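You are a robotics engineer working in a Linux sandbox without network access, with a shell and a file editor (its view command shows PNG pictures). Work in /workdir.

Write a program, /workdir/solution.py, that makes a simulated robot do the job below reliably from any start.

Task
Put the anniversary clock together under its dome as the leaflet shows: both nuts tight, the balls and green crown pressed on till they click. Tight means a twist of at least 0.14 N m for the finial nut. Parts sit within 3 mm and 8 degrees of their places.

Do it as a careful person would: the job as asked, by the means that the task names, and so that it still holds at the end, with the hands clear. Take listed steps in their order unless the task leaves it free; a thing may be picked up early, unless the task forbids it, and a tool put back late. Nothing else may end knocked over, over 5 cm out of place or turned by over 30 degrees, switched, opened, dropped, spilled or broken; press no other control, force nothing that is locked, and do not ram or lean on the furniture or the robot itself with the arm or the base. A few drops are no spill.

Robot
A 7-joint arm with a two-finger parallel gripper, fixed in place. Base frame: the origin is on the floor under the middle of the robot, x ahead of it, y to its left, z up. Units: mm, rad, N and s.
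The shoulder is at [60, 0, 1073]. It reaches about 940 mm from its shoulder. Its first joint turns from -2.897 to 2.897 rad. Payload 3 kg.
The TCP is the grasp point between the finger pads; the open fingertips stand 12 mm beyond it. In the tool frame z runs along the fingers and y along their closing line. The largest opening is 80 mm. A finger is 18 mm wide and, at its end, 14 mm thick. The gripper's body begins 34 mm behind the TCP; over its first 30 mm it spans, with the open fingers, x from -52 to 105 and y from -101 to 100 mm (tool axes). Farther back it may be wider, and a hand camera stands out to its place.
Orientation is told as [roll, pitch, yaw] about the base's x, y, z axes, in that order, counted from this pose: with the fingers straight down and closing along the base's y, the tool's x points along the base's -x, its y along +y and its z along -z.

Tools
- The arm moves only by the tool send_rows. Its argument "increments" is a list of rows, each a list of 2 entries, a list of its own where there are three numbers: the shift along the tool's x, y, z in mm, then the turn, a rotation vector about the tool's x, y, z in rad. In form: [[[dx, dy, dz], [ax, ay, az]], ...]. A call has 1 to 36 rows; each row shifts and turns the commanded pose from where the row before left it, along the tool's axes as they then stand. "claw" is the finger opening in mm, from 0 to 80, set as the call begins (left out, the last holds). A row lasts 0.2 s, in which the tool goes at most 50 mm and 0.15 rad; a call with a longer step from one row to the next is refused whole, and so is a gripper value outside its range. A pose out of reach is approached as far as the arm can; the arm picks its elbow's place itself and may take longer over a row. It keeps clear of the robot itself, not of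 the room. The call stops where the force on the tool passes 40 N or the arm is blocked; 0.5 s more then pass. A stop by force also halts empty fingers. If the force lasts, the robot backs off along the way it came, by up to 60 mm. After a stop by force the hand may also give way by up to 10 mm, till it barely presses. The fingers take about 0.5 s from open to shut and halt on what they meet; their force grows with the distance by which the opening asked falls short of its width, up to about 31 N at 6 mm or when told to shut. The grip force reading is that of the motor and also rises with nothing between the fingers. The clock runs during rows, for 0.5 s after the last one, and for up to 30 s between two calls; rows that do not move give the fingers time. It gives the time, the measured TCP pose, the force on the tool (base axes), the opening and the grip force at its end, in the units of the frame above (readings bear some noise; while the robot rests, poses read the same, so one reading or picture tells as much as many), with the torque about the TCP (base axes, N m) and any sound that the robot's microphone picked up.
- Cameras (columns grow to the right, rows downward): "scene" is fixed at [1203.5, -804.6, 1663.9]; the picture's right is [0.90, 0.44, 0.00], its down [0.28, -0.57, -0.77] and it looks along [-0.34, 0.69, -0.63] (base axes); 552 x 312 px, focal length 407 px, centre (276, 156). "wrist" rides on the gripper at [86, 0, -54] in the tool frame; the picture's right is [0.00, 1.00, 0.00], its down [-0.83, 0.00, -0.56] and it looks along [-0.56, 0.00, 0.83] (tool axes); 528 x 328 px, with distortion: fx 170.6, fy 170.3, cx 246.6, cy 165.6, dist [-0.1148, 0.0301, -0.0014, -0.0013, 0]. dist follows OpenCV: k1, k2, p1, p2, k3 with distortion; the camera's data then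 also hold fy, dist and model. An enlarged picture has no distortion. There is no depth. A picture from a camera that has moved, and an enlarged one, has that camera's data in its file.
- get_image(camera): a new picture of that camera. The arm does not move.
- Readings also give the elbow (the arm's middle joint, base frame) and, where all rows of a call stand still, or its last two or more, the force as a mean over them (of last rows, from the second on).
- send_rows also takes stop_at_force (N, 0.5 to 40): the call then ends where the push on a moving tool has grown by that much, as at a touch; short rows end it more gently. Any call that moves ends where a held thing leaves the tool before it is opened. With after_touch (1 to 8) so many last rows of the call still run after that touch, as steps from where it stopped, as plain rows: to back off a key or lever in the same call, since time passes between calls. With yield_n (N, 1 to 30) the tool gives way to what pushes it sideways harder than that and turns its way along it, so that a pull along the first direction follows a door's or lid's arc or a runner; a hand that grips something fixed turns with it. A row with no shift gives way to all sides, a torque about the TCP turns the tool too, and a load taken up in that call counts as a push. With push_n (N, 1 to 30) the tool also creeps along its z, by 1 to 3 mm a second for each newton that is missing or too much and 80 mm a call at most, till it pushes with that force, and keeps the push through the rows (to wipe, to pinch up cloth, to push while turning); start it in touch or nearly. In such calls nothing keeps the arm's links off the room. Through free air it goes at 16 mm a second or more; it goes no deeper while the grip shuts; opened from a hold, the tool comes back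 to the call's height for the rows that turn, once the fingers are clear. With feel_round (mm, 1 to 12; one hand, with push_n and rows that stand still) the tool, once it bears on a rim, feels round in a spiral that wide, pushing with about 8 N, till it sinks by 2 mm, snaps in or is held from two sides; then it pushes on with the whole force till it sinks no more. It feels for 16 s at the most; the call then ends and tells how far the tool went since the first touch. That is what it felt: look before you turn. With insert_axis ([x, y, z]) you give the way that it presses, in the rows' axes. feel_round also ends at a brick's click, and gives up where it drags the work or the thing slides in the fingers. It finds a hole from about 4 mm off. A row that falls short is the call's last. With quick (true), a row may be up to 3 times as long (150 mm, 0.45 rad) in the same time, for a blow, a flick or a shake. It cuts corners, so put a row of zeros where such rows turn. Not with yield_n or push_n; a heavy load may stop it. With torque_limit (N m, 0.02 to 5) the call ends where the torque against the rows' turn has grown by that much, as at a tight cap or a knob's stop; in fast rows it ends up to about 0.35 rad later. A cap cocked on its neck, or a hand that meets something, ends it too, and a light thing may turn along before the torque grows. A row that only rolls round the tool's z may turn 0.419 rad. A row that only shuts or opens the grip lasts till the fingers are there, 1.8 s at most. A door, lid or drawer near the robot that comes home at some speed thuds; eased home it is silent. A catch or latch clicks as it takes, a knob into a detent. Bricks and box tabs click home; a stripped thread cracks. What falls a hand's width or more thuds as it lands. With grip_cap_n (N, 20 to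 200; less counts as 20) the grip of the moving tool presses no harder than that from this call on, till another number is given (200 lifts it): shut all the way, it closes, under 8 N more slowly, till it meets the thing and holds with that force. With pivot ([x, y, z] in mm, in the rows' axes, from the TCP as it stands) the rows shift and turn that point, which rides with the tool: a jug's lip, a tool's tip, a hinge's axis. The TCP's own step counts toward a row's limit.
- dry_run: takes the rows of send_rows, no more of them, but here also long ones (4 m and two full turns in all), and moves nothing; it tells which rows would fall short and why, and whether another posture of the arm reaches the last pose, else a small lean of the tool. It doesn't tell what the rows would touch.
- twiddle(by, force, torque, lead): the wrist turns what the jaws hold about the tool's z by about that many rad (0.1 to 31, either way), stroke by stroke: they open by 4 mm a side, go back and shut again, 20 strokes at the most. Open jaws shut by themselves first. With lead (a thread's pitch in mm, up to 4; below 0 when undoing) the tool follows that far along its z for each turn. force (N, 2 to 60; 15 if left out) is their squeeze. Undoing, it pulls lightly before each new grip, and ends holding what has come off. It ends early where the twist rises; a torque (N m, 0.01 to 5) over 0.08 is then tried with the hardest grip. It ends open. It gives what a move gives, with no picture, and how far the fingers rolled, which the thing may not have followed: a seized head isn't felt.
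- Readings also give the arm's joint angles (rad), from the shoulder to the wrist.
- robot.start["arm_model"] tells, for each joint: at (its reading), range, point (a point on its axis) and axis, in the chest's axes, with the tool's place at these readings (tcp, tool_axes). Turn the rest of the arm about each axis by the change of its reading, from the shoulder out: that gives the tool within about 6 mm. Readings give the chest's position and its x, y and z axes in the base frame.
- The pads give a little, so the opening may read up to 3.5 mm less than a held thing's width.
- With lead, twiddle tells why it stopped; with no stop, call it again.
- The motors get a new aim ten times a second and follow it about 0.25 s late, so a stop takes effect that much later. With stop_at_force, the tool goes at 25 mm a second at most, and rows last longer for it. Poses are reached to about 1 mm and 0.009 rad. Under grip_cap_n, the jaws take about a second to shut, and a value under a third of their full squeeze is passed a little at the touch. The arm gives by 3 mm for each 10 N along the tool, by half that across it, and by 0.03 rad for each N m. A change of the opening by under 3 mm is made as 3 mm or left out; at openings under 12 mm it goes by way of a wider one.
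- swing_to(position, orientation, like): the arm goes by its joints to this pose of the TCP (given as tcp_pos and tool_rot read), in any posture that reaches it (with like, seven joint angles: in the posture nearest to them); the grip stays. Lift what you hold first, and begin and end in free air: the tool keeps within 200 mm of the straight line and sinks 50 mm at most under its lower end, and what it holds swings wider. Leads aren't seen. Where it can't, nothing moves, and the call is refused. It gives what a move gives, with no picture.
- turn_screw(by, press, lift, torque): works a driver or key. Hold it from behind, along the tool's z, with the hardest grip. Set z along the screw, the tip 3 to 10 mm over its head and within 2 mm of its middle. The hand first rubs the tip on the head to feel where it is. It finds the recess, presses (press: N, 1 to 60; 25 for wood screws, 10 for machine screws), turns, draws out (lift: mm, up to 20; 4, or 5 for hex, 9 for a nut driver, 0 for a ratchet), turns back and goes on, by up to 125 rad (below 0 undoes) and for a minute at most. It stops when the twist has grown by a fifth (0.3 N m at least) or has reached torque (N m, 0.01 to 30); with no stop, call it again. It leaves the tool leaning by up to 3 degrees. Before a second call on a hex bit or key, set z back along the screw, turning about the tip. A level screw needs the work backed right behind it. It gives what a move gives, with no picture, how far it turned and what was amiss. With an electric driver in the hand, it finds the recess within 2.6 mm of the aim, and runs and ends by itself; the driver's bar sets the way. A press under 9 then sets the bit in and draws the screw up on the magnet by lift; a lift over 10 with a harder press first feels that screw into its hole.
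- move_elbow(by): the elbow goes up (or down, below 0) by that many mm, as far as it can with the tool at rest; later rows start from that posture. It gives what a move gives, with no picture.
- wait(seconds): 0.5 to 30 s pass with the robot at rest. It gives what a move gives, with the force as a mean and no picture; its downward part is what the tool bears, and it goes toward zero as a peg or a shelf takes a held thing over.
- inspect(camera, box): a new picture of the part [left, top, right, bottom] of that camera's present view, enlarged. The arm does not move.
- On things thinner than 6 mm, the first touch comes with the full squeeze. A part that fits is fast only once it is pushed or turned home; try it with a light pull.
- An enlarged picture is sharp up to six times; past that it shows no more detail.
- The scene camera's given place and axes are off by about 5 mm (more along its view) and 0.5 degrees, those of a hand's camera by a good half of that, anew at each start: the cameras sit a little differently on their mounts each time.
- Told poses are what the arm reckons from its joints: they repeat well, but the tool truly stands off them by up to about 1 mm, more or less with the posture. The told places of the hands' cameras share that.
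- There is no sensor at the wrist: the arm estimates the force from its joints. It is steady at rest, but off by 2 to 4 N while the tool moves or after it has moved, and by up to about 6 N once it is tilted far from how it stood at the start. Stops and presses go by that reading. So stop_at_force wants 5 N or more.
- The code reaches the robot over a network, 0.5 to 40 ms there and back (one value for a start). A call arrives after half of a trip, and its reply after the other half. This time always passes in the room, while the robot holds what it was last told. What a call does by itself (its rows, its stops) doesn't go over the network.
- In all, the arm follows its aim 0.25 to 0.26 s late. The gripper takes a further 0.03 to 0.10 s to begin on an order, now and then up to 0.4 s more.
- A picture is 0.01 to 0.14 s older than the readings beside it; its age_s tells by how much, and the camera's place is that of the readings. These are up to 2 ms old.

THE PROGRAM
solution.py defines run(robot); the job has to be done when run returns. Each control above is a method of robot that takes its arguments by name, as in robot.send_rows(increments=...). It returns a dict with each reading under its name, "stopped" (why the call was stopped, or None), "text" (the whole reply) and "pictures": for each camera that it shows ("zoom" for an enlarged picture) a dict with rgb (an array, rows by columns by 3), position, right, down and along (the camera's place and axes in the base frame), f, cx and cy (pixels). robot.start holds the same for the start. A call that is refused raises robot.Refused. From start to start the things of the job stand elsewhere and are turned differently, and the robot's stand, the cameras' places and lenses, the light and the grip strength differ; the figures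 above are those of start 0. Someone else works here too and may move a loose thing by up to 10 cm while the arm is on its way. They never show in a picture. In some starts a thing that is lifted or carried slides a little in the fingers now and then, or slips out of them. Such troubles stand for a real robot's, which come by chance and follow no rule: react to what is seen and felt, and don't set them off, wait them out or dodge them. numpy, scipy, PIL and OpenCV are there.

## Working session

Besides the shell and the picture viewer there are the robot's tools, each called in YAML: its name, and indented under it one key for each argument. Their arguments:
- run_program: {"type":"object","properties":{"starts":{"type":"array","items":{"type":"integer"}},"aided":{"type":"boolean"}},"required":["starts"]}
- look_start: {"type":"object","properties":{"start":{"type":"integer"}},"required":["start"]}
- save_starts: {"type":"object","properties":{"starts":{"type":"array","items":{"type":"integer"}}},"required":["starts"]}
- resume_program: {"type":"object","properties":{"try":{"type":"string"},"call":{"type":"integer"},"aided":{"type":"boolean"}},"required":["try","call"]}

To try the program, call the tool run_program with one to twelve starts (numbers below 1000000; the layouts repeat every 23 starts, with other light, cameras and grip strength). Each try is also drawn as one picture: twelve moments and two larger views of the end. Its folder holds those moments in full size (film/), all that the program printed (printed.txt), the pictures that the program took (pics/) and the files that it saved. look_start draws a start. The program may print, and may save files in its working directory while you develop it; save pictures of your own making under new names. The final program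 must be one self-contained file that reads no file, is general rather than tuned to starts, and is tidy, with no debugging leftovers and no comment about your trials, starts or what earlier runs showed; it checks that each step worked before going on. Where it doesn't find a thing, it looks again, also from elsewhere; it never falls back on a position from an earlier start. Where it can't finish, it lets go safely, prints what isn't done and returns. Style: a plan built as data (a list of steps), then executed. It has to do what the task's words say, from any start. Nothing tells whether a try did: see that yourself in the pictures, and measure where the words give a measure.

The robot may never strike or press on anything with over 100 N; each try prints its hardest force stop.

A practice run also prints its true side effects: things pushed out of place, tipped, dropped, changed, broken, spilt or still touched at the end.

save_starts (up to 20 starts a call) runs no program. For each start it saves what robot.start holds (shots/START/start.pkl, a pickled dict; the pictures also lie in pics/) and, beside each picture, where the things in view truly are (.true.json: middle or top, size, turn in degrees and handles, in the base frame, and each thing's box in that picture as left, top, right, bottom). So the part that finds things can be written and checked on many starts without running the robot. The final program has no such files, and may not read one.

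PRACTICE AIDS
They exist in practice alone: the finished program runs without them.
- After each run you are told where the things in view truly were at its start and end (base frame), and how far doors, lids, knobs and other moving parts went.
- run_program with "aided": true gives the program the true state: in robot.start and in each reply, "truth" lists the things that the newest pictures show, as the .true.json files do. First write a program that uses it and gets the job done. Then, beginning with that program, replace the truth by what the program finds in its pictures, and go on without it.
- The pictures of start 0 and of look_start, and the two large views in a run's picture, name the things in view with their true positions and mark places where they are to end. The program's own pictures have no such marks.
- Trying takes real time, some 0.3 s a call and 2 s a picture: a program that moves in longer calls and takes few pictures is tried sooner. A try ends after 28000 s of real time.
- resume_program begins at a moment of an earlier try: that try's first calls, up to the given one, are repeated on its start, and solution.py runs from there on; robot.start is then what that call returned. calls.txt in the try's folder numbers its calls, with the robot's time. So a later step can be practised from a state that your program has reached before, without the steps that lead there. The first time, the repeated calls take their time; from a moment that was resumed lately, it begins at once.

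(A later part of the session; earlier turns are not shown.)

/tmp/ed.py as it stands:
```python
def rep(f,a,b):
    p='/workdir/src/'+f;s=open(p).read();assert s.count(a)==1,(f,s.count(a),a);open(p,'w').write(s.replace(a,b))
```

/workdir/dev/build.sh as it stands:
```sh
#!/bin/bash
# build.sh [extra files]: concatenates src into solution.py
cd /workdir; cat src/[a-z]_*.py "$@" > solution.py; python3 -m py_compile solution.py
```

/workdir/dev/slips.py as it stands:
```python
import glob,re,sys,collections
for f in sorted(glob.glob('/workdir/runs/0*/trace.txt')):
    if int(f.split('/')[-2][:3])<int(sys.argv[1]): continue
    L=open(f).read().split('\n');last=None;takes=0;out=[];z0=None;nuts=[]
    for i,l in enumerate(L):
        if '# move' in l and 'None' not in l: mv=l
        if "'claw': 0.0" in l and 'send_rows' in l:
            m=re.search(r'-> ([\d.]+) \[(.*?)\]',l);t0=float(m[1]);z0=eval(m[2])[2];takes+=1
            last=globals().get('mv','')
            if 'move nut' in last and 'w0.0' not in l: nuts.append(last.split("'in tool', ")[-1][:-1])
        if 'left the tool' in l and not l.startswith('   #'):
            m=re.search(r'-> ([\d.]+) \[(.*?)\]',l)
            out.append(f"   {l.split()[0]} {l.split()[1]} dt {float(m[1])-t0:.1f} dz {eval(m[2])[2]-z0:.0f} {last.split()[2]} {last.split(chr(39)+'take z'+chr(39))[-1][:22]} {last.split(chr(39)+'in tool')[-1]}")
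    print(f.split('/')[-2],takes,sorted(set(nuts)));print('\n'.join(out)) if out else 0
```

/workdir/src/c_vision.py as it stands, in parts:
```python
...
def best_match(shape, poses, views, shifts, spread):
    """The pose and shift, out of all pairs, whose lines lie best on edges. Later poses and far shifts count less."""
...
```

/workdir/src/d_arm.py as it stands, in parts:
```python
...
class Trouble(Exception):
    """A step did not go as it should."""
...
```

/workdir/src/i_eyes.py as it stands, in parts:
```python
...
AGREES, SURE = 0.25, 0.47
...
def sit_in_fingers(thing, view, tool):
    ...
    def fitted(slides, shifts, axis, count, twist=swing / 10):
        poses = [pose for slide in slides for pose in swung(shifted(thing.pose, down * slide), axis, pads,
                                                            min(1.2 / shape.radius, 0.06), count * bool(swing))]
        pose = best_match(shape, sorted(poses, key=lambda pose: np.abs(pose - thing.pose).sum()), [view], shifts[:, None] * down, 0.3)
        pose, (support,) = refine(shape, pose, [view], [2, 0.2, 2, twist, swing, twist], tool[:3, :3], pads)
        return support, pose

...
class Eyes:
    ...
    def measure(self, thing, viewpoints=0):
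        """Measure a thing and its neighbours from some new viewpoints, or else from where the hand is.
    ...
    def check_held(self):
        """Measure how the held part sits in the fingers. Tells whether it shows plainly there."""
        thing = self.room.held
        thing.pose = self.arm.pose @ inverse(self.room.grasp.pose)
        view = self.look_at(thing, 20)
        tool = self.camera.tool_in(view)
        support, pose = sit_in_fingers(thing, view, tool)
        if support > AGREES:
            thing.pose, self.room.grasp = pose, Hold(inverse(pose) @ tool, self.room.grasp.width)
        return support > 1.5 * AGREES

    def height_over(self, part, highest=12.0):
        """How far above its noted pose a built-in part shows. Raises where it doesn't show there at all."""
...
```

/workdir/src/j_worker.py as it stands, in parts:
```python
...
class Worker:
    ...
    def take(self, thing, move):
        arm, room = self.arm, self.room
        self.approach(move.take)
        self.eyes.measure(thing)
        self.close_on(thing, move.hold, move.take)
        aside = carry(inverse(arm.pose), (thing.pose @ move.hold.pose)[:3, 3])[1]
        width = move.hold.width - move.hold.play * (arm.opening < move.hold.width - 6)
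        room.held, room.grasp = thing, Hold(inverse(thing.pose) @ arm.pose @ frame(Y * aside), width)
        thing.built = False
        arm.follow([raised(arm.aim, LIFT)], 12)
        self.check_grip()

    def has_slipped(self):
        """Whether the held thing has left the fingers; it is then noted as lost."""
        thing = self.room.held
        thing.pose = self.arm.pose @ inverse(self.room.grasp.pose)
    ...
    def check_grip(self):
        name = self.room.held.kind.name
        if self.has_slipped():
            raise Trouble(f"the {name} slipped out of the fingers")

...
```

```bash
cd /workdir && cat > /tmp/e2.py <<'E'
exec(open('/tmp/ed.py').read())
rep('i_eyes.py','''Tells whether it shows plainly there."""''','''Tells whether it shows there."""''')
rep('i_eyes.py','''        return support > 1.5 * AGREES

''','''        return support > AGREES

''')
rep('i_eyes.py','''        pose = best_match(shape, sorted(poses, key=lambda pose: np.abs(pose - thing.pose).sum()), [view], shifts[:, None] * down, 0.3)
''','''        poses.sort(key=lambda pose: np.abs(pose - thing.pose).sum())
        pose = best_match(shape, poses, [view], shifts[:, None] * down, 0.3)
''')
rep('j_worker.py','''            self.check_grip()
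            self.eyes.check_held()
            self.eyes.measure(carrier)
''','''            self.check_grip()
            if not self.eyes.check_held():
                raise Trouble(f"the {part.kind.name} does not show in the fingers")
            self.eyes.measure(carrier)
''')
E
python3 /tmp/e2.py; dev/build.sh dev/z_dev.py; cat src/d_arm.py; grep -h "# held" runs/04[6-9]*/trace.txt runs/05*/trace.txt | awk '{k=$3; s=substr($4,2)+0; if(!(k in m)||s<m[k]) m[k]=s} END{for(k in m) print k,m[k]}'; grep -h "# held foot" runs/04[6-9]*/trace.txt runs/05*/trace.txt | awk '{print $4}' | sort | head -5
```

```text
# ---------------------------------------------------------------------------
# The arm: its joints, and moving it along paths of tool poses
# ---------------------------------------------------------------------------

class Trouble(Exception):
    """A step did not go as it should."""


class NoWay(Trouble):
    """The arm can't get where it was to go."""


class Joints:
    """The arm's model: where the tool is for some joint angles, and the other way round."""

    MARGIN = 0.07
    STRETCHED = 0.6

    def __init__(self, start):
        model = start["arm_model"]
        chest = frame(start["chest position"], np.array(start["chest axes"]).T)
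        self.zero = np.array(model["at"])
        self.points = carry(chest, model["point"])
        self.axes = unit(np.array(model["axis"]) @ chest[:3, :3].T)
        self.tool = chest @ frame(model["tcp"], Rotation.from_matrix(np.array(model["tool_axes"]).T).as_matrix())
        self.low, self.high = (np.array(model["range"]) + (self.MARGIN, -self.MARGIN)).T
        self.low[3] = self.STRETCHED
        self.shoulder = self.points[1]

    def forward(self, angles):
        """Tool poses, and each joint's point and axis, for rows of joint angles."""
        angles = np.atleast_2d(angles)
        pose = np.tile(np.eye(4), (len(angles), 1, 1))
        points, axes = [], []
        for point, axis, angle in zip(self.points, self.axes, (angles - self.zero).T):
            points.append(pose[:, :3, :3] @ point + pose[:, :3, 3])
            axes.append(pose[:, :3, :3] @ axis)
            cross = np.cross(np.eye(3), axis)
            link = np.tile(np.eye(4), (len(angles), 1, 1))
            link[:, :3, :3] += np.sin(angle)[:, None, None] * cross + (1 - np.cos(angle))[:, None, None] * (cross @ cross)
            link[:, :3, 3] = point - link[:, :3, :3] @ point
            pose = pose @ link
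        return pose @ self.tool, np.stack(points, 1), np.stack(axes, 1)

    def first_guess(self, poses):
        """Elbow-up angles that point the arm at each pose and turn the hand its way."""
        wrist = poses[:, :3, 3] - 200 * poses[:, :3, 2] - self.shoulder
        angles = np.tile([0.0, 0.3, 0.0, 1.9, 0.0, 0.94, 0.0], (len(poses), 1))
        angles[:, 0] = np.arctan2(wrist[:, 1], wrist[:, 0])
        left = Rotation.from_matrix(self.forward(angles)[0][:, :3, :3].transpose(0, 2, 1) @ poses[:, :3, :3]).as_quat()
        middle = (self.low[6] + self.high[6]) / 2
        angles[:, 6] = (2 * np.arctan2(left[:, 2], left[:, 3]) - middle + np.pi) % (2 * np.pi) - np.pi + middle
        return angles

    def solve(self, poses, near=None):
        """Joint angles for each pose, and whether they reach it. Without near, the elbow is kept up."""
        poses = np.reshape(poses, (-1, 4, 4))
        angles = self.first_guess(poses) if near is None else np.array(np.broadcast_to(near, (len(poses), 7)), float)
        ease = np.array([1, 1, 0.1 if near is None else 0.5, 1, 1, 1, 1])
        elbow_swing = np.maximum(np.abs(angles[:, 2]) + 0.2, 0.9)
        for _ in range(40):
            angles = np.clip(angles, self.low, self.high)
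            reached, points, axes = self.forward(angles)
            miss = np.c_[(poses[:, :3, 3] - reached[:, :3, 3]) / 300,
                         Rotation.from_matrix(poses[:, :3, :3] @ reached[:, :3, :3].transpose(0, 2, 1)).as_rotvec()]
            if np.abs(miss).max() < 2e-4:
                break
            slopes = np.concatenate([np.cross(axes, reached[:, None, :3, 3] - points) / 300, axes], 2) * ease[:, None]
            step = (slopes @ np.linalg.solve(slopes.transpose(0, 2, 1) @ slopes + 4e-4 * np.eye(6), miss[..., None]))
            step = step[..., 0] * ease
            angles = angles + step / np.maximum(np.abs(step).max(1, keepdims=True) / 0.35, 1)
        return np.clip(angles, self.low, self.high), (np.abs(miss).max(1) < 2e-3) & (np.abs(angles[:, 2]) < elbow_swing)

    def links(self, angles):
        """Points along the forearm, its housing beside the wrist, and the wrist, each standing for a ball of LINK_RADIUS."""
        poses, points, axes = self.forward(angles)
        elbow, wrist = points[:, 3], points[:, 5]
        return np.stack([elbow + (wrist - elbow) * share for share in np.linspace(0, 1, 8)]
                        + [elbow + (wrist - elbow) * share + axes[:, 5] * out for share, out in ((0.6, 40), (0.8, 55), (1, 72))]
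                        + [(wrist + points[:, 6] - 100 * poses[:, :3, 2]) / 2]
                        + [poses[:, :3, 3] - back * poses[:, :3, 2] for back in (207, 230)], 1)


LINK_RADIUS = 70.0
LEVERS = np.array([800, 800, 600, 550, 250, 250, 120])


def joint_line(start, end, stride=12.0):
    """Postures from one to another, without the first, between which the hand goes about a stride."""
    return np.linspace(start, end, int(np.linalg.norm((end - start) * LEVERS) / stride) + 2)[1:]


def between(start, end, stride=20.0):
    """Poses along the straight way from one pose to another, without the first."""
    shift, turn = end[:3, 3] - start[:3, 3], turn_between(start, end)
    count = max(1, int(np.ceil(max(np.linalg.norm(shift) / stride, np.linalg.norm(turn) / (0.003 * stride)))))
    return [shifted(turned(start, turn * k / count), shift * k / count) for k in range(1, count + 1)]


class Arm:
    """Sends the robot's calls and keeps its newest readings."""

    def __init__(self, robot):
        self.robot = robot
        self.joints = Joints(robot.start)
        self.clicks = 0
        self.take(robot.start)
        self.aim = self.pose

    def take(self, reply):
        self.reply = reply
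        self.pose = frame(reply["tcp_pos"], Rotation.from_euler("xyz", reply["tool_rot"]).as_matrix() @ HAND_DOWN)
        self.angles = np.array(reply["joint angles"])
        self.opening = reply["grip_width"]
        self.force = np.array(reply.get("mean force", reply["force"]), float)
        self.twist = reply["wrist_torque"][2]
        self.clicks += "snap" in str(reply.get("heard"))
        return reply

    def call(self, tool, **arguments):
        """Use a control that leaves the arm's aim wherever the tool ends."""
        reply = self.take(getattr(self.robot, tool)(**arguments))
        self.aim = self.pose
        return reply

    def follow(self, poses, stride=45.0, rest=0, **options):
        """Move through the poses. Tells whether it came to the last one without a stop."""
        steps = []
        for pose in poses:
            steps += between(steps[-1] if steps else self.aim, pose, stride)
        steps += [steps[-1] if steps else self.aim] * rest
        while steps:
            batch, steps = steps[:36], steps[36:]
            moves = [inverse(before) @ after for before, after in zip([self.aim] + batch, batch)]
            rows = [[move[:3, 3].tolist(), Rotation.from_matrix(move[:3, :3]).as_rotvec().tolist()] for move in moves]
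            self.take(self.robot.send_rows(increments=rows, **options))
            self.aim = batch[-1]
            if self.reply["stopped"] or "out of reach" in self.reply["text"]:
                self.aim = self.pose
                return False
        return True

    def swing(self, pose, angles):
        """Go to the pose by the joints, ending in the given posture. Tells whether it came there."""
        orientation = Rotation.from_matrix(pose[:3, :3] @ HAND_DOWN).as_euler("xyz")
        try:
            self.call("swing_to", position=pose[:3, 3].tolist(), orientation=orientation.tolist(), like=angles.tolist())
        except self.robot.Refused:
            return self.follow([*self.joints.forward(joint_line(self.angles, angles))[0][:-1], pose], stop_at_force=15)
        if self.reply["stopped"]:
            return False
        self.aim = pose
        return True

    def trimmed(self, goal, here, point=np.zeros(3)):
        """The goal, shifted so as to make up for what a point of the tool now misses its place in another pose by."""
        miss = carry(here, point) - carry(self.pose, point)
        return shifted(goal, np.clip(miss, -2, 2))

    def feel(self):
        """Push lightly straight down, feeling round till what is held sinks as far as it goes."""
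        self.call("send_rows", increments=[[[0, 0, 0], [0, 0, 0]]] * 5, push_n=8, feel_round=4,
                  insert_axis=(-self.pose[2, :3]).tolist())

    def grip(self, opening, **options):
        self.follow([], rest=2, claw=float(np.clip(opening, 0, 80)), **options)
crown 0.71
pillar 0.73
movement 0.07
nut 0.59
ball 0.13
foot 0.7
platform 0.66
pendulum 0.1
dome 0.51
[0.71]
[0.73]
[0.73]
[0.74]
[0.75]
```

run_program:
  starts: [136,137,138,139,140,141]
  aided: true

```text
start 136: the program ran to its end; ended at 1390 s after 832 calls; force stops 0; side effects: none; picture: runs/056_start136/film.png
truly, at the start (base frame, mm): clock base middle [506.0, 107.0, 801.0], turned 28.0 degrees; pendulum middle [566.0, 309.0, 769.0], turned -24.0 degrees; pillar foot middle [453.0, 378.0, 746.0], turned 53.0 degrees; clock pillar middle [650.0, 320.0, 771.0], turned -7.0 degrees; pillar foot middle [638.0, 447.0, 746.0], turned -145.0 degrees; clock pillar middle [607.0, 366.0, 771.0], turned -55.0 degrees; clock platform middle [819.0, 210.0, 747.0], turned -75.0 degrees; clock movement middle [744.0, 107.0, 781.0], turned 78.0 degrees; glass dome middle [896.0, -141.0, 860.0], turned -48.0 degrees; pendulum ball middle [462.0, 456.0, 749.0], turned 27.0 degrees; pendulum ball middle [662.0, 192.0, 749.0], turned -39.0 degrees; pendulum ball middle [651.0, 258.0, 749.0], turned -33.0 degrees; finial nut middle [905.0, 247.0, 749.0], turned -148.0 degrees; finial nut middle [859.0, 92.0, 749.0], turned -133.0 degrees; clock crown middle [349.0, 550.0, 748.0], turned 90.0 degrees; clock parts board middle [382.0, 325.0, 749.0], turned -45.0 degrees
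truly, at the end (base frame, mm): clock base middle [505.0, 107.0, 801.0], turned 28.0 degrees; pendulum middle [505.0, 106.0, 804.0], turned 28.0 degrees; pillar foot middle [547.0, 129.0, 777.0], turned 21.0 degrees; clock pillar middle [463.0, 85.0, 814.0], turned -24.0 degrees; pillar foot middle [463.0, 85.0, 777.0], turned -176.0 degrees; clock pillar middle [548.0, 129.0, 814.0], turned -69.0 degrees; clock platform middle [505.0, 107.0, 852.0], turned -152.0 degrees; clock movement middle [506.0, 107.0, 891.0], turned 28.0 degrees; glass dome middle [504.0, 108.0, 882.0], turned 146.0 degrees; pendulum ball middle [482.0, 94.0, 789.0], turned 99.0 degrees; pendulum ball middle [517.0, 83.0, 789.0], turned 9.0 degrees; pendulum ball middle [493.0, 130.0, 789.0], turned -74.0 degrees; pendulum ball middle [528.0, 118.0, 789.0], turned 28.0 degrees; finial nut middle [463.0, 84.0, 865.0], turned -83.0 degrees; finial nut middle [548.0, 129.0, 865.0], turned 62.0 degrees; clock crown middle [505.0, 107.0, 940.0], turned -62.0 degrees
[104] trouble (press ball 1 onto the pendulum): the ball is not where it was
[610] the nut withstood 0.18 N m
[720] the nut withstood 0.26 N m
calls 831 pics 280 real 2160s cpu 122s mem 498

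start 137: the program ran to its end; ended at 1449 s after 869 calls; force stops 0; side effects: none; picture: runs/056_start137/film.png
truly, at the start (base frame, mm): clock base middle [601.0, 229.0, 801.0], turned -45.0 degrees; pendulum middle [731.0, 398.0, 769.0], turned -120.0 degrees; pillar foot middle [653.0, 335.0, 746.0], turned 20.0 degrees; clock pillar middle [495.0, 557.0, 771.0], turned 175.0 degrees; pillar foot middle [331.0, 442.0, 750.0], turned -127.0 degrees; clock pillar middle [707.0, 154.0, 771.0], turned 155.0 degrees; clock platform middle [508.0, 144.0, 747.0], turned -40.0 degrees; clock movement middle [831.0, 222.0, 781.0], turned -12.0 degrees; glass dome middle [982.0, 62.0, 860.0], turned -149.0 degrees; pendulum ball middle [416.0, 193.0, 749.0], turned -92.0 degrees; pendulum ball middle [559.0, 555.0, 749.0], turned 72.0 degrees; pendulum ball middle [411.0, 363.0, 760.0], turned -157.0 degrees; finial nut middle [778.0, 71.0, 749.0], turned -64.0 degrees; finial nut middle [849.0, -101.0, 749.0], turned 161.0 degrees; clock crown middle [331.0, 489.0, 748.0], turned 9.0 degrees; clock parts board middle [413.0, 343.0, 749.0], turned -47.0 degrees
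truly, at the end (base frame, mm): clock base middle [612.0, 247.0, 801.0], turned -48.0 degrees; pendulum middle [612.0, 247.0, 804.0], turned -51.0 degrees; clock pillar middle [580.0, 283.0, 814.0], turned 139.0 degrees; clock pillar middle [643.0, 211.0, 814.0], turned 154.0 degrees; clock platform middle [612.0, 247.0, 852.0], turned -49.0 degrees; clock movement middle [612.0, 246.0, 891.0], turned -49.0 degrees; glass dome middle [612.0, 247.0, 882.0], turned -3.0 degrees; pendulum ball middle [628.0, 227.0, 789.0], turned -158.0 degrees; pendulum ball middle [596.0, 267.0, 789.0], turned 58.0 degrees; pendulum ball middle [592.0, 231.0, 789.0], turned 18.0 degrees; finial nut middle [580.0, 283.0, 865.0], turned 70.0 degrees; finial nut middle [644.0, 211.0, 865.0], turned -132.0 degrees; clock crown middle [612.0, 246.0, 940.0], turned -133.0 degrees; platform rest middle [714.0, 21.0, 749.0], turned -45.0 degrees
[539] trouble (screw nut 1 tight): the base is not where it was
[612] the nut withstood 0.28 N m
[633] trouble (screw nut 2 tight): the nut slipped out of the fingers
[765] the nut withstood 0.19 N m
calls 869 pics 306 real 2291s cpu 122s mem 464

start 138: the program ran to its end; ended at 625 s after 1179 calls; force stops 0; side effects: ac ball2 on the floor; picture: runs/056_start138/film.png
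truly, at the start (base frame, mm): clock base middle [721.0, 271.0, 801.0], turned 122.0 degrees; pendulum middle [677.0, 453.0, 769.0], turned 3.0 degrees; pillar foot middle [508.0, 337.0, 757.0], turned -94.0 degrees; clock pillar middle [716.0, 73.0, 771.0], turned 119.0 degrees; pillar foot middle [418.0, 231.0, 746.0], turned 28.0 degrees; clock pillar middle [560.0, 345.0, 771.0], turned 138.0 degrees; clock platform middle [909.0, -203.0, 747.0], turned 10.0 degrees; clock movement middle [638.0, 118.0, 781.0], turned 69.0 degrees; glass dome middle [897.0, 148.0, 860.0], turned -161.0 degrees; pendulum ball middle [391.0, 497.0, 749.0], turned -166.0 degrees; pendulum ball middle [403.0, 276.0, 749.0], turned -1.0 degrees; pendulum ball middle [504.0, 151.0, 749.0], turned 106.0 degrees; pendulum ball middle [542.0, 532.0, 749.0], turned -133.0 degrees; finial nut middle [554.0, 184.0, 749.0], turned 8.0 degrees; finial nut middle [788.0, 74.0, 749.0], turned 129.0 degrees; clock crown middle [626.0, 361.0, 748.0], turned -22.0 degrees
truly, at the end (base frame, mm): clock base middle [721.0, 271.0, 801.0], turned 122.0 degrees; pendulum middle [722.0, 271.0, 804.0], turned 31.0 degrees; pillar foot middle [508.0, 337.0, 757.0], turned -94.0 degrees; clock pillar middle [716.0, 73.0, 771.0], turned 119.0 degrees; pillar foot middle [418.0, 231.0, 746.0], turned 28.0 degrees; clock pillar middle [560.0, 345.0, 771.0], turned 138.0 degrees; clock platform middle [909.0, -203.0, 747.0], turned 10.0 degrees; clock movement middle [638.0, 118.0, 781.0], turned 69.0 degrees; glass dome middle [897.0, 148.0, 860.0], turned -161.0 degrees; pendulum ball middle [391.0, 497.0, 749.0], turned -166.0 degrees; pendulum ball middle [403.0, 276.0, 749.0], turned -1.0 degrees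; finial nut middle [554.0, 184.0, 749.0], turned 8.0 degrees; finial nut middle [260.0, 504.0, 749.0], turned 90.0 degrees; clock crown middle [434.0, 623.0, 748.0], turned -52.0 degrees
[209] trouble (press ball 2 onto the pendulum): the ball slipped out of the fingers
[316] trouble (press ball 2 onto the pendulum): the ball can't be found
[402] trouble (press ball 2 onto the pendulum): the ball can't be found
[488] trouble (press ball 2 onto the pendulum): the ball can't be found
[574] trouble (press ball 2 onto the pendulum): the ball can't be found
[660] trouble (press ball 2 onto the pendulum): the ball can't be found
[746] trouble (press ball 2 onto the pendulum): the ball can't be found
[832] trouble (press ball 2 onto the pendulum): the ball can't be found
[918] trouble (press ball 2 onto the pendulum): the ball can't be found
[1004] trouble (press ball 2 onto the pendulum): the ball can't be found
[1090] trouble (press ball 2 onto the pendulum): the ball can't be found
[1176] trouble (press ball 2 onto the pendulum): the ball can't be found
[1179] not done: press ball 2 onto the pendulum; press ball 3 onto the pendulum; press ball 4 onto the pendulum; square the pendulum; put foot 1 on its rod; put foot 2 on its rod; put pillar 1 on its rod; put pillar 2 on its rod; lay the platform on the pillars; screw nut 1 tight; screw nut 2 tight; stand the movement on the platform; press the crown onto the movement; set the dome over the clock; look the clock over; stand clear
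calls 1179 pics 854 real 981s cpu 82s mem 489

start 139: the program ran to its end; ended at 1711 s after 1032 calls; force stops 0; side effects: none; picture: runs/056_start139/film.png
truly, at the start (base frame, mm): clock base middle [300.0, 490.0, 801.0], turned 0.0 degrees; pendulum middle [298.0, 643.0, 769.0], turned 52.0 degrees; pillar foot middle [128.0, 571.0, 746.0], turned -110.0 degrees; clock pillar middle [273.0, 285.0, 771.0], turned 61.0 degrees; pillar foot middle [141.0, 525.0, 746.0], turned 33.0 degrees; clock pillar middle [138.0, 609.0, 771.0], turned 91.0 degrees; clock platform middle [499.0, 412.0, 751.0], turned 152.0 degrees; clock movement middle [213.0, 340.0, 781.0], turned -156.0 degrees; glass dome middle [555.0, 614.0, 860.0], turned 78.0 degrees; pendulum ball middle [-9.0, 636.0, 749.0], turned -115.0 degrees; pendulum ball middle [94.0, 396.0, 760.0], turned 114.0 degrees; pendulum ball middle [124.0, 300.0, 749.0], turned -108.0 degrees; pendulum ball middle [39.0, 509.0, 749.0], turned -28.0 degrees; finial nut middle [423.0, 630.0, 749.0], turned -176.0 degrees; finial nut middle [526.0, 496.0, 749.0], turned -15.0 degrees; clock crown middle [211.0, 684.0, 748.0], turned 128.0 degrees
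truly, at the end (base frame, mm): clock base middle [303.0, 489.0, 801.0], turned -2.0 degrees; pendulum middle [303.0, 489.0, 804.0], turned 178.0 degrees; pillar foot middle [351.0, 487.0, 777.0], turned -142.0 degrees; clock pillar middle [256.0, 490.0, 814.0], turned 75.0 degrees; clock pillar middle [351.0, 487.0, 814.0], turned 66.0 degrees; clock platform middle [303.0, 489.0, 852.0], turned 178.0 degrees; clock movement middle [303.0, 489.0, 891.0], turned 178.0 degrees; glass dome middle [302.0, 487.0, 882.0], turned 91.0 degrees; pendulum ball middle [329.0, 488.0, 789.0], turned -59.0 degrees; pendulum ball middle [302.0, 463.0, 789.0], turned -69.0 degrees; pendulum ball middle [277.0, 490.0, 789.0], turned 45.0 degrees; finial nut middle [255.0, 490.0, 865.0], turned 85.0 degrees; finial nut middle [351.0, 488.0, 865.0], turned 54.0 degrees; clock crown middle [303.0, 489.0, 940.0], turned -76.0 degrees; platform rest middle [556.0, 370.0, 749.0], turned 30.0 degrees
[69] trouble (make room round the base): the fingers did not get hold of the nut
[597] the nut withstood 0.21 N m
[682] trouble (screw nut 2 tight): the nut is not on the clock
[739] trouble (screw nut 2 tight): there was no way to bring the nut to its place
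[811] trouble (screw nut 2 tight): the nut is not on the clock
[907] the nut withstood 0.32 N m
calls 1032 pics 339 real 2681s cpu 169s mem 507

start 140: the program ran to its end; ended at 1665 s after 983 calls; force stops 0; side effects: none; picture: runs/056_start140/film.png
truly, at the start (base frame, mm): clock base middle [642.0, 225.0, 801.0], turned -50.0 degrees; pendulum middle [540.0, 51.0, 769.0], turned 175.0 degrees; pillar foot middle [406.0, 385.0, 746.0], turned -61.0 degrees; clock pillar middle [467.0, 414.0, 771.0], turned -79.0 degrees; pillar foot middle [587.0, 421.0, 746.0], turned 67.0 degrees; clock pillar middle [346.0, 235.0, 782.0], turned -72.0 degrees; clock platform middle [424.0, 134.0, 747.0], turned 96.0 degrees; clock movement middle [752.0, 313.0, 781.0], turned -49.0 degrees; glass dome middle [859.0, 107.0, 860.0], turned -106.0 degrees; pendulum ball middle [449.0, 541.0, 749.0], turned 79.0 degrees; pendulum ball middle [186.0, 367.0, 750.0], turned 106.0 degrees; pendulum ball middle [377.0, 522.0, 749.0], turned -117.0 degrees; finial nut middle [758.0, -80.0, 749.0], turned -110.0 degrees; finial nut middle [764.0, 15.0, 749.0], turned 43.0 degrees; clock crown middle [545.0, 370.0, 748.0], turned 91.0 degrees; clock parts board middle [341.0, 291.0, 749.0], turned -40.0 degrees
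truly, at the end (base frame, mm): clock base middle [642.0, 223.0, 801.0], turned -51.0 degrees; pendulum middle [642.0, 223.0, 804.0], turned -52.0 degrees; clock pillar middle [612.0, 260.0, 814.0], turned -101.0 degrees; pillar foot middle [672.0, 186.0, 777.0], turned 45.0 degrees; clock pillar middle [673.0, 185.0, 814.0], turned -91.0 degrees; clock platform middle [643.0, 222.0, 852.0], turned 129.0 degrees; clock movement middle [643.0, 222.0, 891.0], turned -52.0 degrees; glass dome middle [643.0, 223.0, 882.0], turned -96.0 degrees; pendulum ball middle [626.0, 244.0, 789.0], turned 139.0 degrees; pendulum ball middle [621.0, 207.0, 789.0], turned -119.0 degrees; finial nut middle [612.0, 260.0, 865.0], turned 66.0 degrees; finial nut middle [672.0, 185.0, 865.0], turned -126.0 degrees; clock crown middle [643.0, 222.0, 940.0], turned -133.0 degrees; clock parts board middle [341.0, 291.0, 749.0], turned -40.0 degrees
[426] trouble (press ball 4 onto the pendulum): the ball did not go on
[782] the nut withstood 0.35 N m
[864] the nut withstood 0.36 N m
calls 983 pics 283 real 2468s cpu 132s mem 445

start 141: the program ran to its end; ended at 1460 s after 926 calls; force stops 0; side effects: none; picture: runs/056_start141/film.png
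truly, at the start (base frame, mm): clock base middle [493.0, 502.0, 801.0], turned -47.0 degrees; pendulum middle [378.0, 645.0, 769.0], turned 44.0 degrees; pillar foot middle [354.0, 776.0, 746.0], turned -17.0 degrees; clock pillar middle [144.0, 563.0, 771.0], turned 100.0 degrees; pillar foot middle [424.0, 717.0, 746.0], turned -48.0 degrees; clock pillar middle [132.0, 699.0, 747.0], turned -138.0 degrees; clock platform middle [568.0, 172.0, 751.0], turned 63.0 degrees; clock movement middle [589.0, 398.0, 781.0], turned -37.0 degrees; glass dome middle [818.0, 240.0, 860.0], turned -120.0 degrees; pendulum ball middle [178.0, 496.0, 749.0], turned -154.0 degrees; pendulum ball middle [352.0, 378.0, 749.0], turned 128.0 degrees; pendulum ball middle [260.0, 521.0, 760.0], turned 25.0 degrees; pendulum ball middle [181.0, 723.0, 749.0], turned -44.0 degrees; finial nut middle [347.0, 452.0, 749.0], turned 32.0 degrees; finial nut middle [690.0, 440.0, 749.0], turned -14.0 degrees; clock crown middle [566.0, 613.0, 748.0], turned -146.0 degrees
truly, at the end (base frame, mm): clock base middle [491.0, 501.0, 801.0], turned -45.0 degrees; pendulum middle [491.0, 500.0, 804.0], turned 135.0 degrees; clock pillar middle [525.0, 466.0, 814.0], turned 71.0 degrees; clock pillar middle [457.0, 534.0, 814.0], turned 129.0 degrees; clock platform middle [491.0, 501.0, 852.0], turned 136.0 degrees; clock movement middle [491.0, 500.0, 891.0], turned -46.0 degrees; glass dome middle [492.0, 502.0, 882.0], turned -90.0 degrees; pendulum ball middle [510.0, 482.0, 789.0], turned 85.0 degrees; finial nut middle [525.0, 467.0, 865.0], turned -89.0 degrees; finial nut middle [457.0, 535.0, 865.0], turned 123.0 degrees; clock crown middle [491.0, 500.0, 940.0], turned -126.0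 degrees; platform rest middle [513.0, 232.0, 749.0], turned -59.0 degrees
[492] trouble (put pillar 2 on its rod): the pillar is not where it was
[736] the nut withstood 0.44 N m
[822] the nut withstood 0.26 N m
calls 926 pics 327 real 2429s cpu 129s mem 450
```

```bash
cd /workdir; python3 dev/slips.py 44 | cut -c1-170 | grep -B1 "^   " | grep -v "^--" | cut -c1-150; grep -n "" runs/056_start138/trace.txt | sed -n '/^[0-9]*:190 /,/^[0-9]*:215 /p' | cut -c1-260
```

```text
044_start26 36 ['[-6.0, -0.0, 6.7]', '[-6.3, -0.1, 7.0]', '[-6.4, 0.0, 7.0]']
   303 send_rows dt 1.4 dz 50 ball , [-0.17, 0.0, -0.98], ', [1.4, -0.0, 15.7])
044_start33 25 ['[-5.8, -0.0, 9.3]', '[-5.9, -0.1, 6.9]', '[-6.2, 0.0, 9.2]', '[-6.4, 0.0, 7.0]']
   456 send_rows dt 1.4 dz 50 pillar , [0.0, 0.0, -1.0], 'p ', [0.0, 0.0, 56.5])
   647 swing_to dt 3.1 dz 85 nut , [-0.16, -0.21, -0.97 ', [-6.2, 0.0, 9.2])
044_start44 28 ['[-17.3, 0.4, 18.0]', '[-5.1, -0.2, 9.0]', '[-6.2, 0.0, 9.2]', '[-6.4, 0.0, 7.0]', '[-6.5, -0.2, 7.6]']
   210 swing_to dt 4.4 dz 149 ball , [-0.12, 0.12, -0.98] ', [-1.4, -0.0, 15.7])
   547 swing_to dt 5.9 dz 164 foot , [0.0, 0.0, -1.0], 'p ', [0.0, 0.0, 15.5])
   684 swing_to dt 6.1 dz 167 platform , [0.0, 0.0, -1.0], 'p ', [0.0, 0.0, 14.5])
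044_start45 20 []
   1018 swing_to dt 53.0 dz 112 foot , [0.0, 0.0, -1.0], 'p ', [0.0, 0.0, 15.5])
046_start73 28 ['[-5.3, 0.1, 8.4]', '[-6.2, 0.0, 9.2]', '[0.4, -14.8, 8.0]', '[5.5, 0.1, 7.8]', '[6.4, 0.0, 7.0]']
   513 send_rows dt 1.4 dz 49 pillar , [0.0, 0.0, -1.0], 'p ', [0.0, 0.0, 56.5])
047_start69 28 ['[-5.8, -0.0, 7.6]', '[-6.4, 0.0, 7.0]', '[0.7, -14.5, 8.0]', '[6.4, 0.0, 7.0]']
   70 swing_to dt 6.3 dz 101 nut , [0.0, -0.0, -1.0], ' ', [0.7, -14.5, 8.0])
047_start70 27 ['[-0.1, 15.0, 8.0]', '[-20.0, 0.8, 5.0]', '[-6.4, 0.0, 7.0]', '[-7.0, -0.0, 8.0]', '[6.0, -0.1, 8.0]', '[6.4, 0.0, 7.0]']
   485 send_rows dt 1.2 dz 41 pillar , [-0.22, -0.13, -0.97 ', [-13.7, 0.0, 54.7])
047_start74 31 ['[-5.6, 0.1, 7.1]', '[-6.1, 0.1, 6.3]', '[-6.4, 0.0, 7.0]']
   223 send_rows dt 1.4 dz 50 ball , [0.26, 0.0, -0.97],  ', [2.1, 0.0, 16.0])
047_start75 27 ['[-5.7, -0.1, 7.3]', '[-6.4, 0.0, 7.0]', '[0.4, 14.6, 8.2]', '[6.1, -0.1, 7.3]', '[6.4, 0.0, 7.0]']
   214 swing_to dt 3.5 dz 80 ball , [0.09, 0.15, -0.98], ', [-1.4, -0.0, 15.7])
   254 send_rows dt 1.5 dz 49 ball , [0.12, 0.12, -0.98], ', [1.4, -0.0, 15.7])
   741 swing_to dt 5.2 dz 261 platform , [0.0, 0.0, -1.0], 'p ', [0.0, 0.0, 14.5])
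049_start84 34 ['[-6.4, 0.0, 7.0]', '[-6.8, -0.2, 7.5]', '[5.5, 0.0, 10.7]', '[6.0, -0.1, 11.1]']
   1029 send_rows dt 1.3 dz 40 foot , [0.35, 0.35, -0.87], ', [-3.7, 0.0, 15.5])
049_start90 16 ['[-6.2, 0.0, 9.2]']
   507 send_rows dt 1.4 dz 49 nut , [0.18, 0.19, -0.97], ', [-6.2, 0.0, 9.2])
049_start91 28 ['[-5.9, 0.0, 6.7]', '[-6.4, 0.0, 7.0]', '[5.8, -0.0, 9.4]', '[6.2, 0.0, 9.2]']
   278 swing_to dt 5.9 dz 128 ball , [-0.12, -0.12, -0.98 ', [1.4, -0.0, 15.7])
050_start102 24 ['[-4.3, -0.1, 8.8]', '[-6.2, 0.0, 9.2]', '[-6.4, 0.0, 7.0]', '[-6.6, -0.1, 7.5]']
   682 swing_to dt 3.0 dz 148 movement , [0.41, 0.29, -0.87], ', [-27.0, 0.0, 50.3])
050_start99 29 ['[-6.2, -0.0, 7.2]', '[-6.4, 0.0, 7.0]', '[4.5, 0.0, 12.0]', '[4.6, 0.0, 13.1]', '[6.4, 0.0, 7.0]']
   64 send_rows dt 10.7 dz 8 movement , [0.25, -0.07, -0.97] ', [21.1, -0.0, 86.9])
055_start126 27 ['[-6.0, -0.1, 7.8]', '[-6.4, 0.0, 7.0]', '[-6.5, -0.1, 7.2]']
   505 swing_to dt 3.7 dz 124 platform , [0.0, 0.0, -1.0], 'p ', [0.0, 0.0, 14.5])
055_start131 16 ['[6.4, 0.0, 7.0]']
   508 swing_to dt 3.6 dz 194 nut , [-0.0, -0.0, -1.0],  ', [6.4, 0.0, 7.0])
055_start134 31 ['[-6.2, 0.0, 9.1]', '[-6.2, 0.0, 9.2]', '[6.4, 0.0, 7.0]', '[7.0, 0.0, 7.3]']
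   96 swing_to dt 2.3 dz 50 ball , [-0.09, -0.15, -0.98 ', [1.4, 0.0, 15.7])
   205 swing_to dt 22.7 dz 140 ball , [0.12, 0.12, -0.98], ', [-1.4, 0.0, 15.7])
   775 swing_to dt 3.5 dz 128 platform , [0.07, 0.04, -1.0],  ', [0.0, 0.0, 20.5])
056_start137 26 ['[-6.2, 0.0, 9.2]', '[-6.3, -0.0, 7.1]', '[-6.4, 0.0, 7.0]', '[-7.0, -0.1, 10.0]']
   633 send_rows dt 1.2 dz 42 nut , [0.24, -0.09, -0.97] ', [-6.2, 0.0, 9.2])
056_start138 6 ['[0.7, -14.5, 8.0]']
   209 send_rows dt 1.5 dz 49 ball , [-0.17, -0.04, -0.98 ', [1.4, -0.0, 15.7])
272:190 swing_to {} -> 253.6 [635.7, 226.3, 927.9] [0.004, 0.0, 2.48] F[1.2, 0.8, -0.6] w0.0 T-0.08 []
273:191 swing_to {} -> 255.1 [731.2, 264.3, 928.5] [0.0, 0.0, 2.487] F[0.2, 0.7, -1.5] w0.0 T0.09 []
274:192 inspect {'camera': 'wrist', 'box': [186, 105, 302, 177]} ->    F w T pic68
275:   # update pendulum 2 True [0.46, 0.47] [721.23, 270.74, 774.39] ERR [-0.5, -0.0, -0.7] tilt 1/2 yaw 31/31.0
276:   # move ball 2.6s ('cost', 3.45, 'slide', 0, 'open', 26, 33, 'take z', [-0.12, -0.12, -0.98], 'put z', [0.14, 0.08, -0.99], 'in tool', [1.4, -0.0, 15.7])
277:   # move ball 1.6s ('cost', 0.43, 'slide', 0, 'open', 33, 33, 'take z', [-0.12, -0.12, -0.98], 'put z', [0.14, 0.08, -0.99], 'in tool', [1.4, -0.0, 15.7])
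278:   # move ball 1.4s ('cost', 0.43, 'slide', 0, 'open', 33, 33, 'take z', [-0.17, -0.04, -0.98], 'put z', [0.14, 0.08, -0.99], 'in tool', [1.4, -0.0, 15.7])
279:193 swing_to {} -> 264.5 [632.0, 215.9, 889.3] [-0.004, 0.002, 2.459] F[2.5, 1.2, -0.6] w0.0 T0.01 []
280:194 swing_to {} -> 266.1 [495.4, 155.7, 851.8] [0.0, 0.002, 2.421] F[-0.7, 0.7, -0.9] w0.0 T-0.07 []
281:195 swing_to {} -> 266.9 [494.9, 155.4, 837.9] [0.002, 0.0, 2.421] F[1.4, 0.8, -0.3] w0.0 T-0.04 []
282:196 inspect {'camera': 'wrist', 'box': [200, 122, 288, 177]} ->    F w T pic69
283:197 inspect {'camera': 'wrist', 'box': [141, 111, 229, 166]} ->    F w T pic70
284:198 swing_to {} -> 271.8 [508.0, 144.5, 837.5] [0.0, -0.002, -0.717] F[0.8, 0.8, -1.1] w0.0 T0.02 []
285:199 inspect {'camera': 'wrist', 'box': [201, 122, 289, 177]} ->    F w T pic71
286:200 inspect {'camera': 'wrist', 'box': [220, 197, 372, 291]} ->    F w T pic72
287:201 inspect {'camera': 'wrist', 'box': [253, 132, 341, 186]} ->    F w T pic73
288:   # update ball 2 True [0.71, 0.68] [504.47, 150.82, 740.74] ERR [0.5, -0.2, 0.7] tilt 0/0 yaw 0/106.0
289:   # update movement 1 True [0.8] [638.08, 118.14, 739.61] ERR [0.5, -0.0, -0.3] tilt 0/0 yaw 69/69.0
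290:   # update nut 2 True [0.67, 0.79] [538.96, 182.01, 749.01] ERR [-0.2, -0.0, 0.0] tilt 90/90 yaw 8/8.0
291:   # move ball 1.3s ('cost', 0.43, 'slide', 0, 'open', 33, 33, 'take z', [-0.17, -0.04, -0.98], 'put z', [0.14, 0.08, -0.99], 'in tool', [1.4, -0.0, 15.7])
292:202 send_rows {'increments': 2, 'claw': 33.0} -> 274.7 [508.0, 144.4, 837.5] [0.0, -0.002, -0.716] F[0.8, 0.7, -1.1] w32.9 T0.02 []
293:203 swing_to {} -> 280.9 [517.6, 154.3, 825.6] [0.0, -0.178, -2.885] F[0.8, 1.4, -1.0] w32.9 T-0.02 []
294:204 inspect {'camera': 'wrist', 'box': [201, 135, 289, 190]} ->    F w T pic74
295:205 inspect {'camera': 'wrist', 'box': [162, 75, 273, 144]} ->    F w T pic75
296:   # update ball 1 True [0.8] [506.7, 151.09, 740.59] ERR [2.7, 0.1, 0.6] tilt 0/0 yaw 0/106.0
297:   # update nut 1 True [0.69] [539.59, 181.76, 748.85] ERR [0.5, -0.3, -0.1] tilt 90/90 yaw 8/8.0
298:206 send_rows {'increments': 3} -> 282.2 [511.8, 152.9, 781.2] [0.002, -0.176, -2.876] F[1.1, 1.1, 0.3] w32.9 T0.11 []
299:207 send_rows {'increments': 9, 'stop_at_force': 8.0} -> 284.5 [508.7, 151.3, 755.9] [0.0, -0.176, -2.876] F[1.1, 1.0, 1.3] w32.9 T0.01 []
300:208 send_rows {'increments': 2, 'claw': 0.0} -> 285.6 [508.7, 151.3, 755.9] [0.0, -0.176, -2.876] F[1.0, 1.0, 1.4] w18.2 T0.02 []
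301:209 send_rows {'increments': 5} -> 287.1 [508.2, 151.2, 805.2] [0.002, -0.176, -2.876] F[-0.2, 1.1, -0.5] w0.0 T-0.07 ['stopped in row 5: the held thing left the tool; the commanded pose is now the measured one']
302:   # PRINT trouble (press ball 2 onto the pendulum): the ball slipped out of the fingers
303:   # STATE 209
304:210 send_rows {'increments': 2, 'claw': 80.0} -> 288.4 [508.2, 151.2, 805.3] [0.002, -0.176, -2.876] F[-0.1, 1.0, -0.2] w79.4 T-0.08 ['heard: thud, thud']
305:211 swing_to {} -> 289.4 [508.3, 150.6, 854.0] [0.002, -0.174, -2.876] F[0.6, 0.4, -1.2] w79.4 T0.03 []
306:212 swing_to {} -> 294.2 [499.8, 33.3, 1129.7] [0.0, 0.3, 0.077] F[1.5, 1.8, -0.9] w79.4 T0.06 []
307:213 get_image {'camera': 'wrist'} ->    F w T pic76
308:214 inspect {'camera': 'wrist', 'box': [47, 0, 247, 124]} ->    F w T pic77
309:215 inspect {'camera': 'wrist', 'box': [47, 120, 247, 244]} ->    F w T pic78
```

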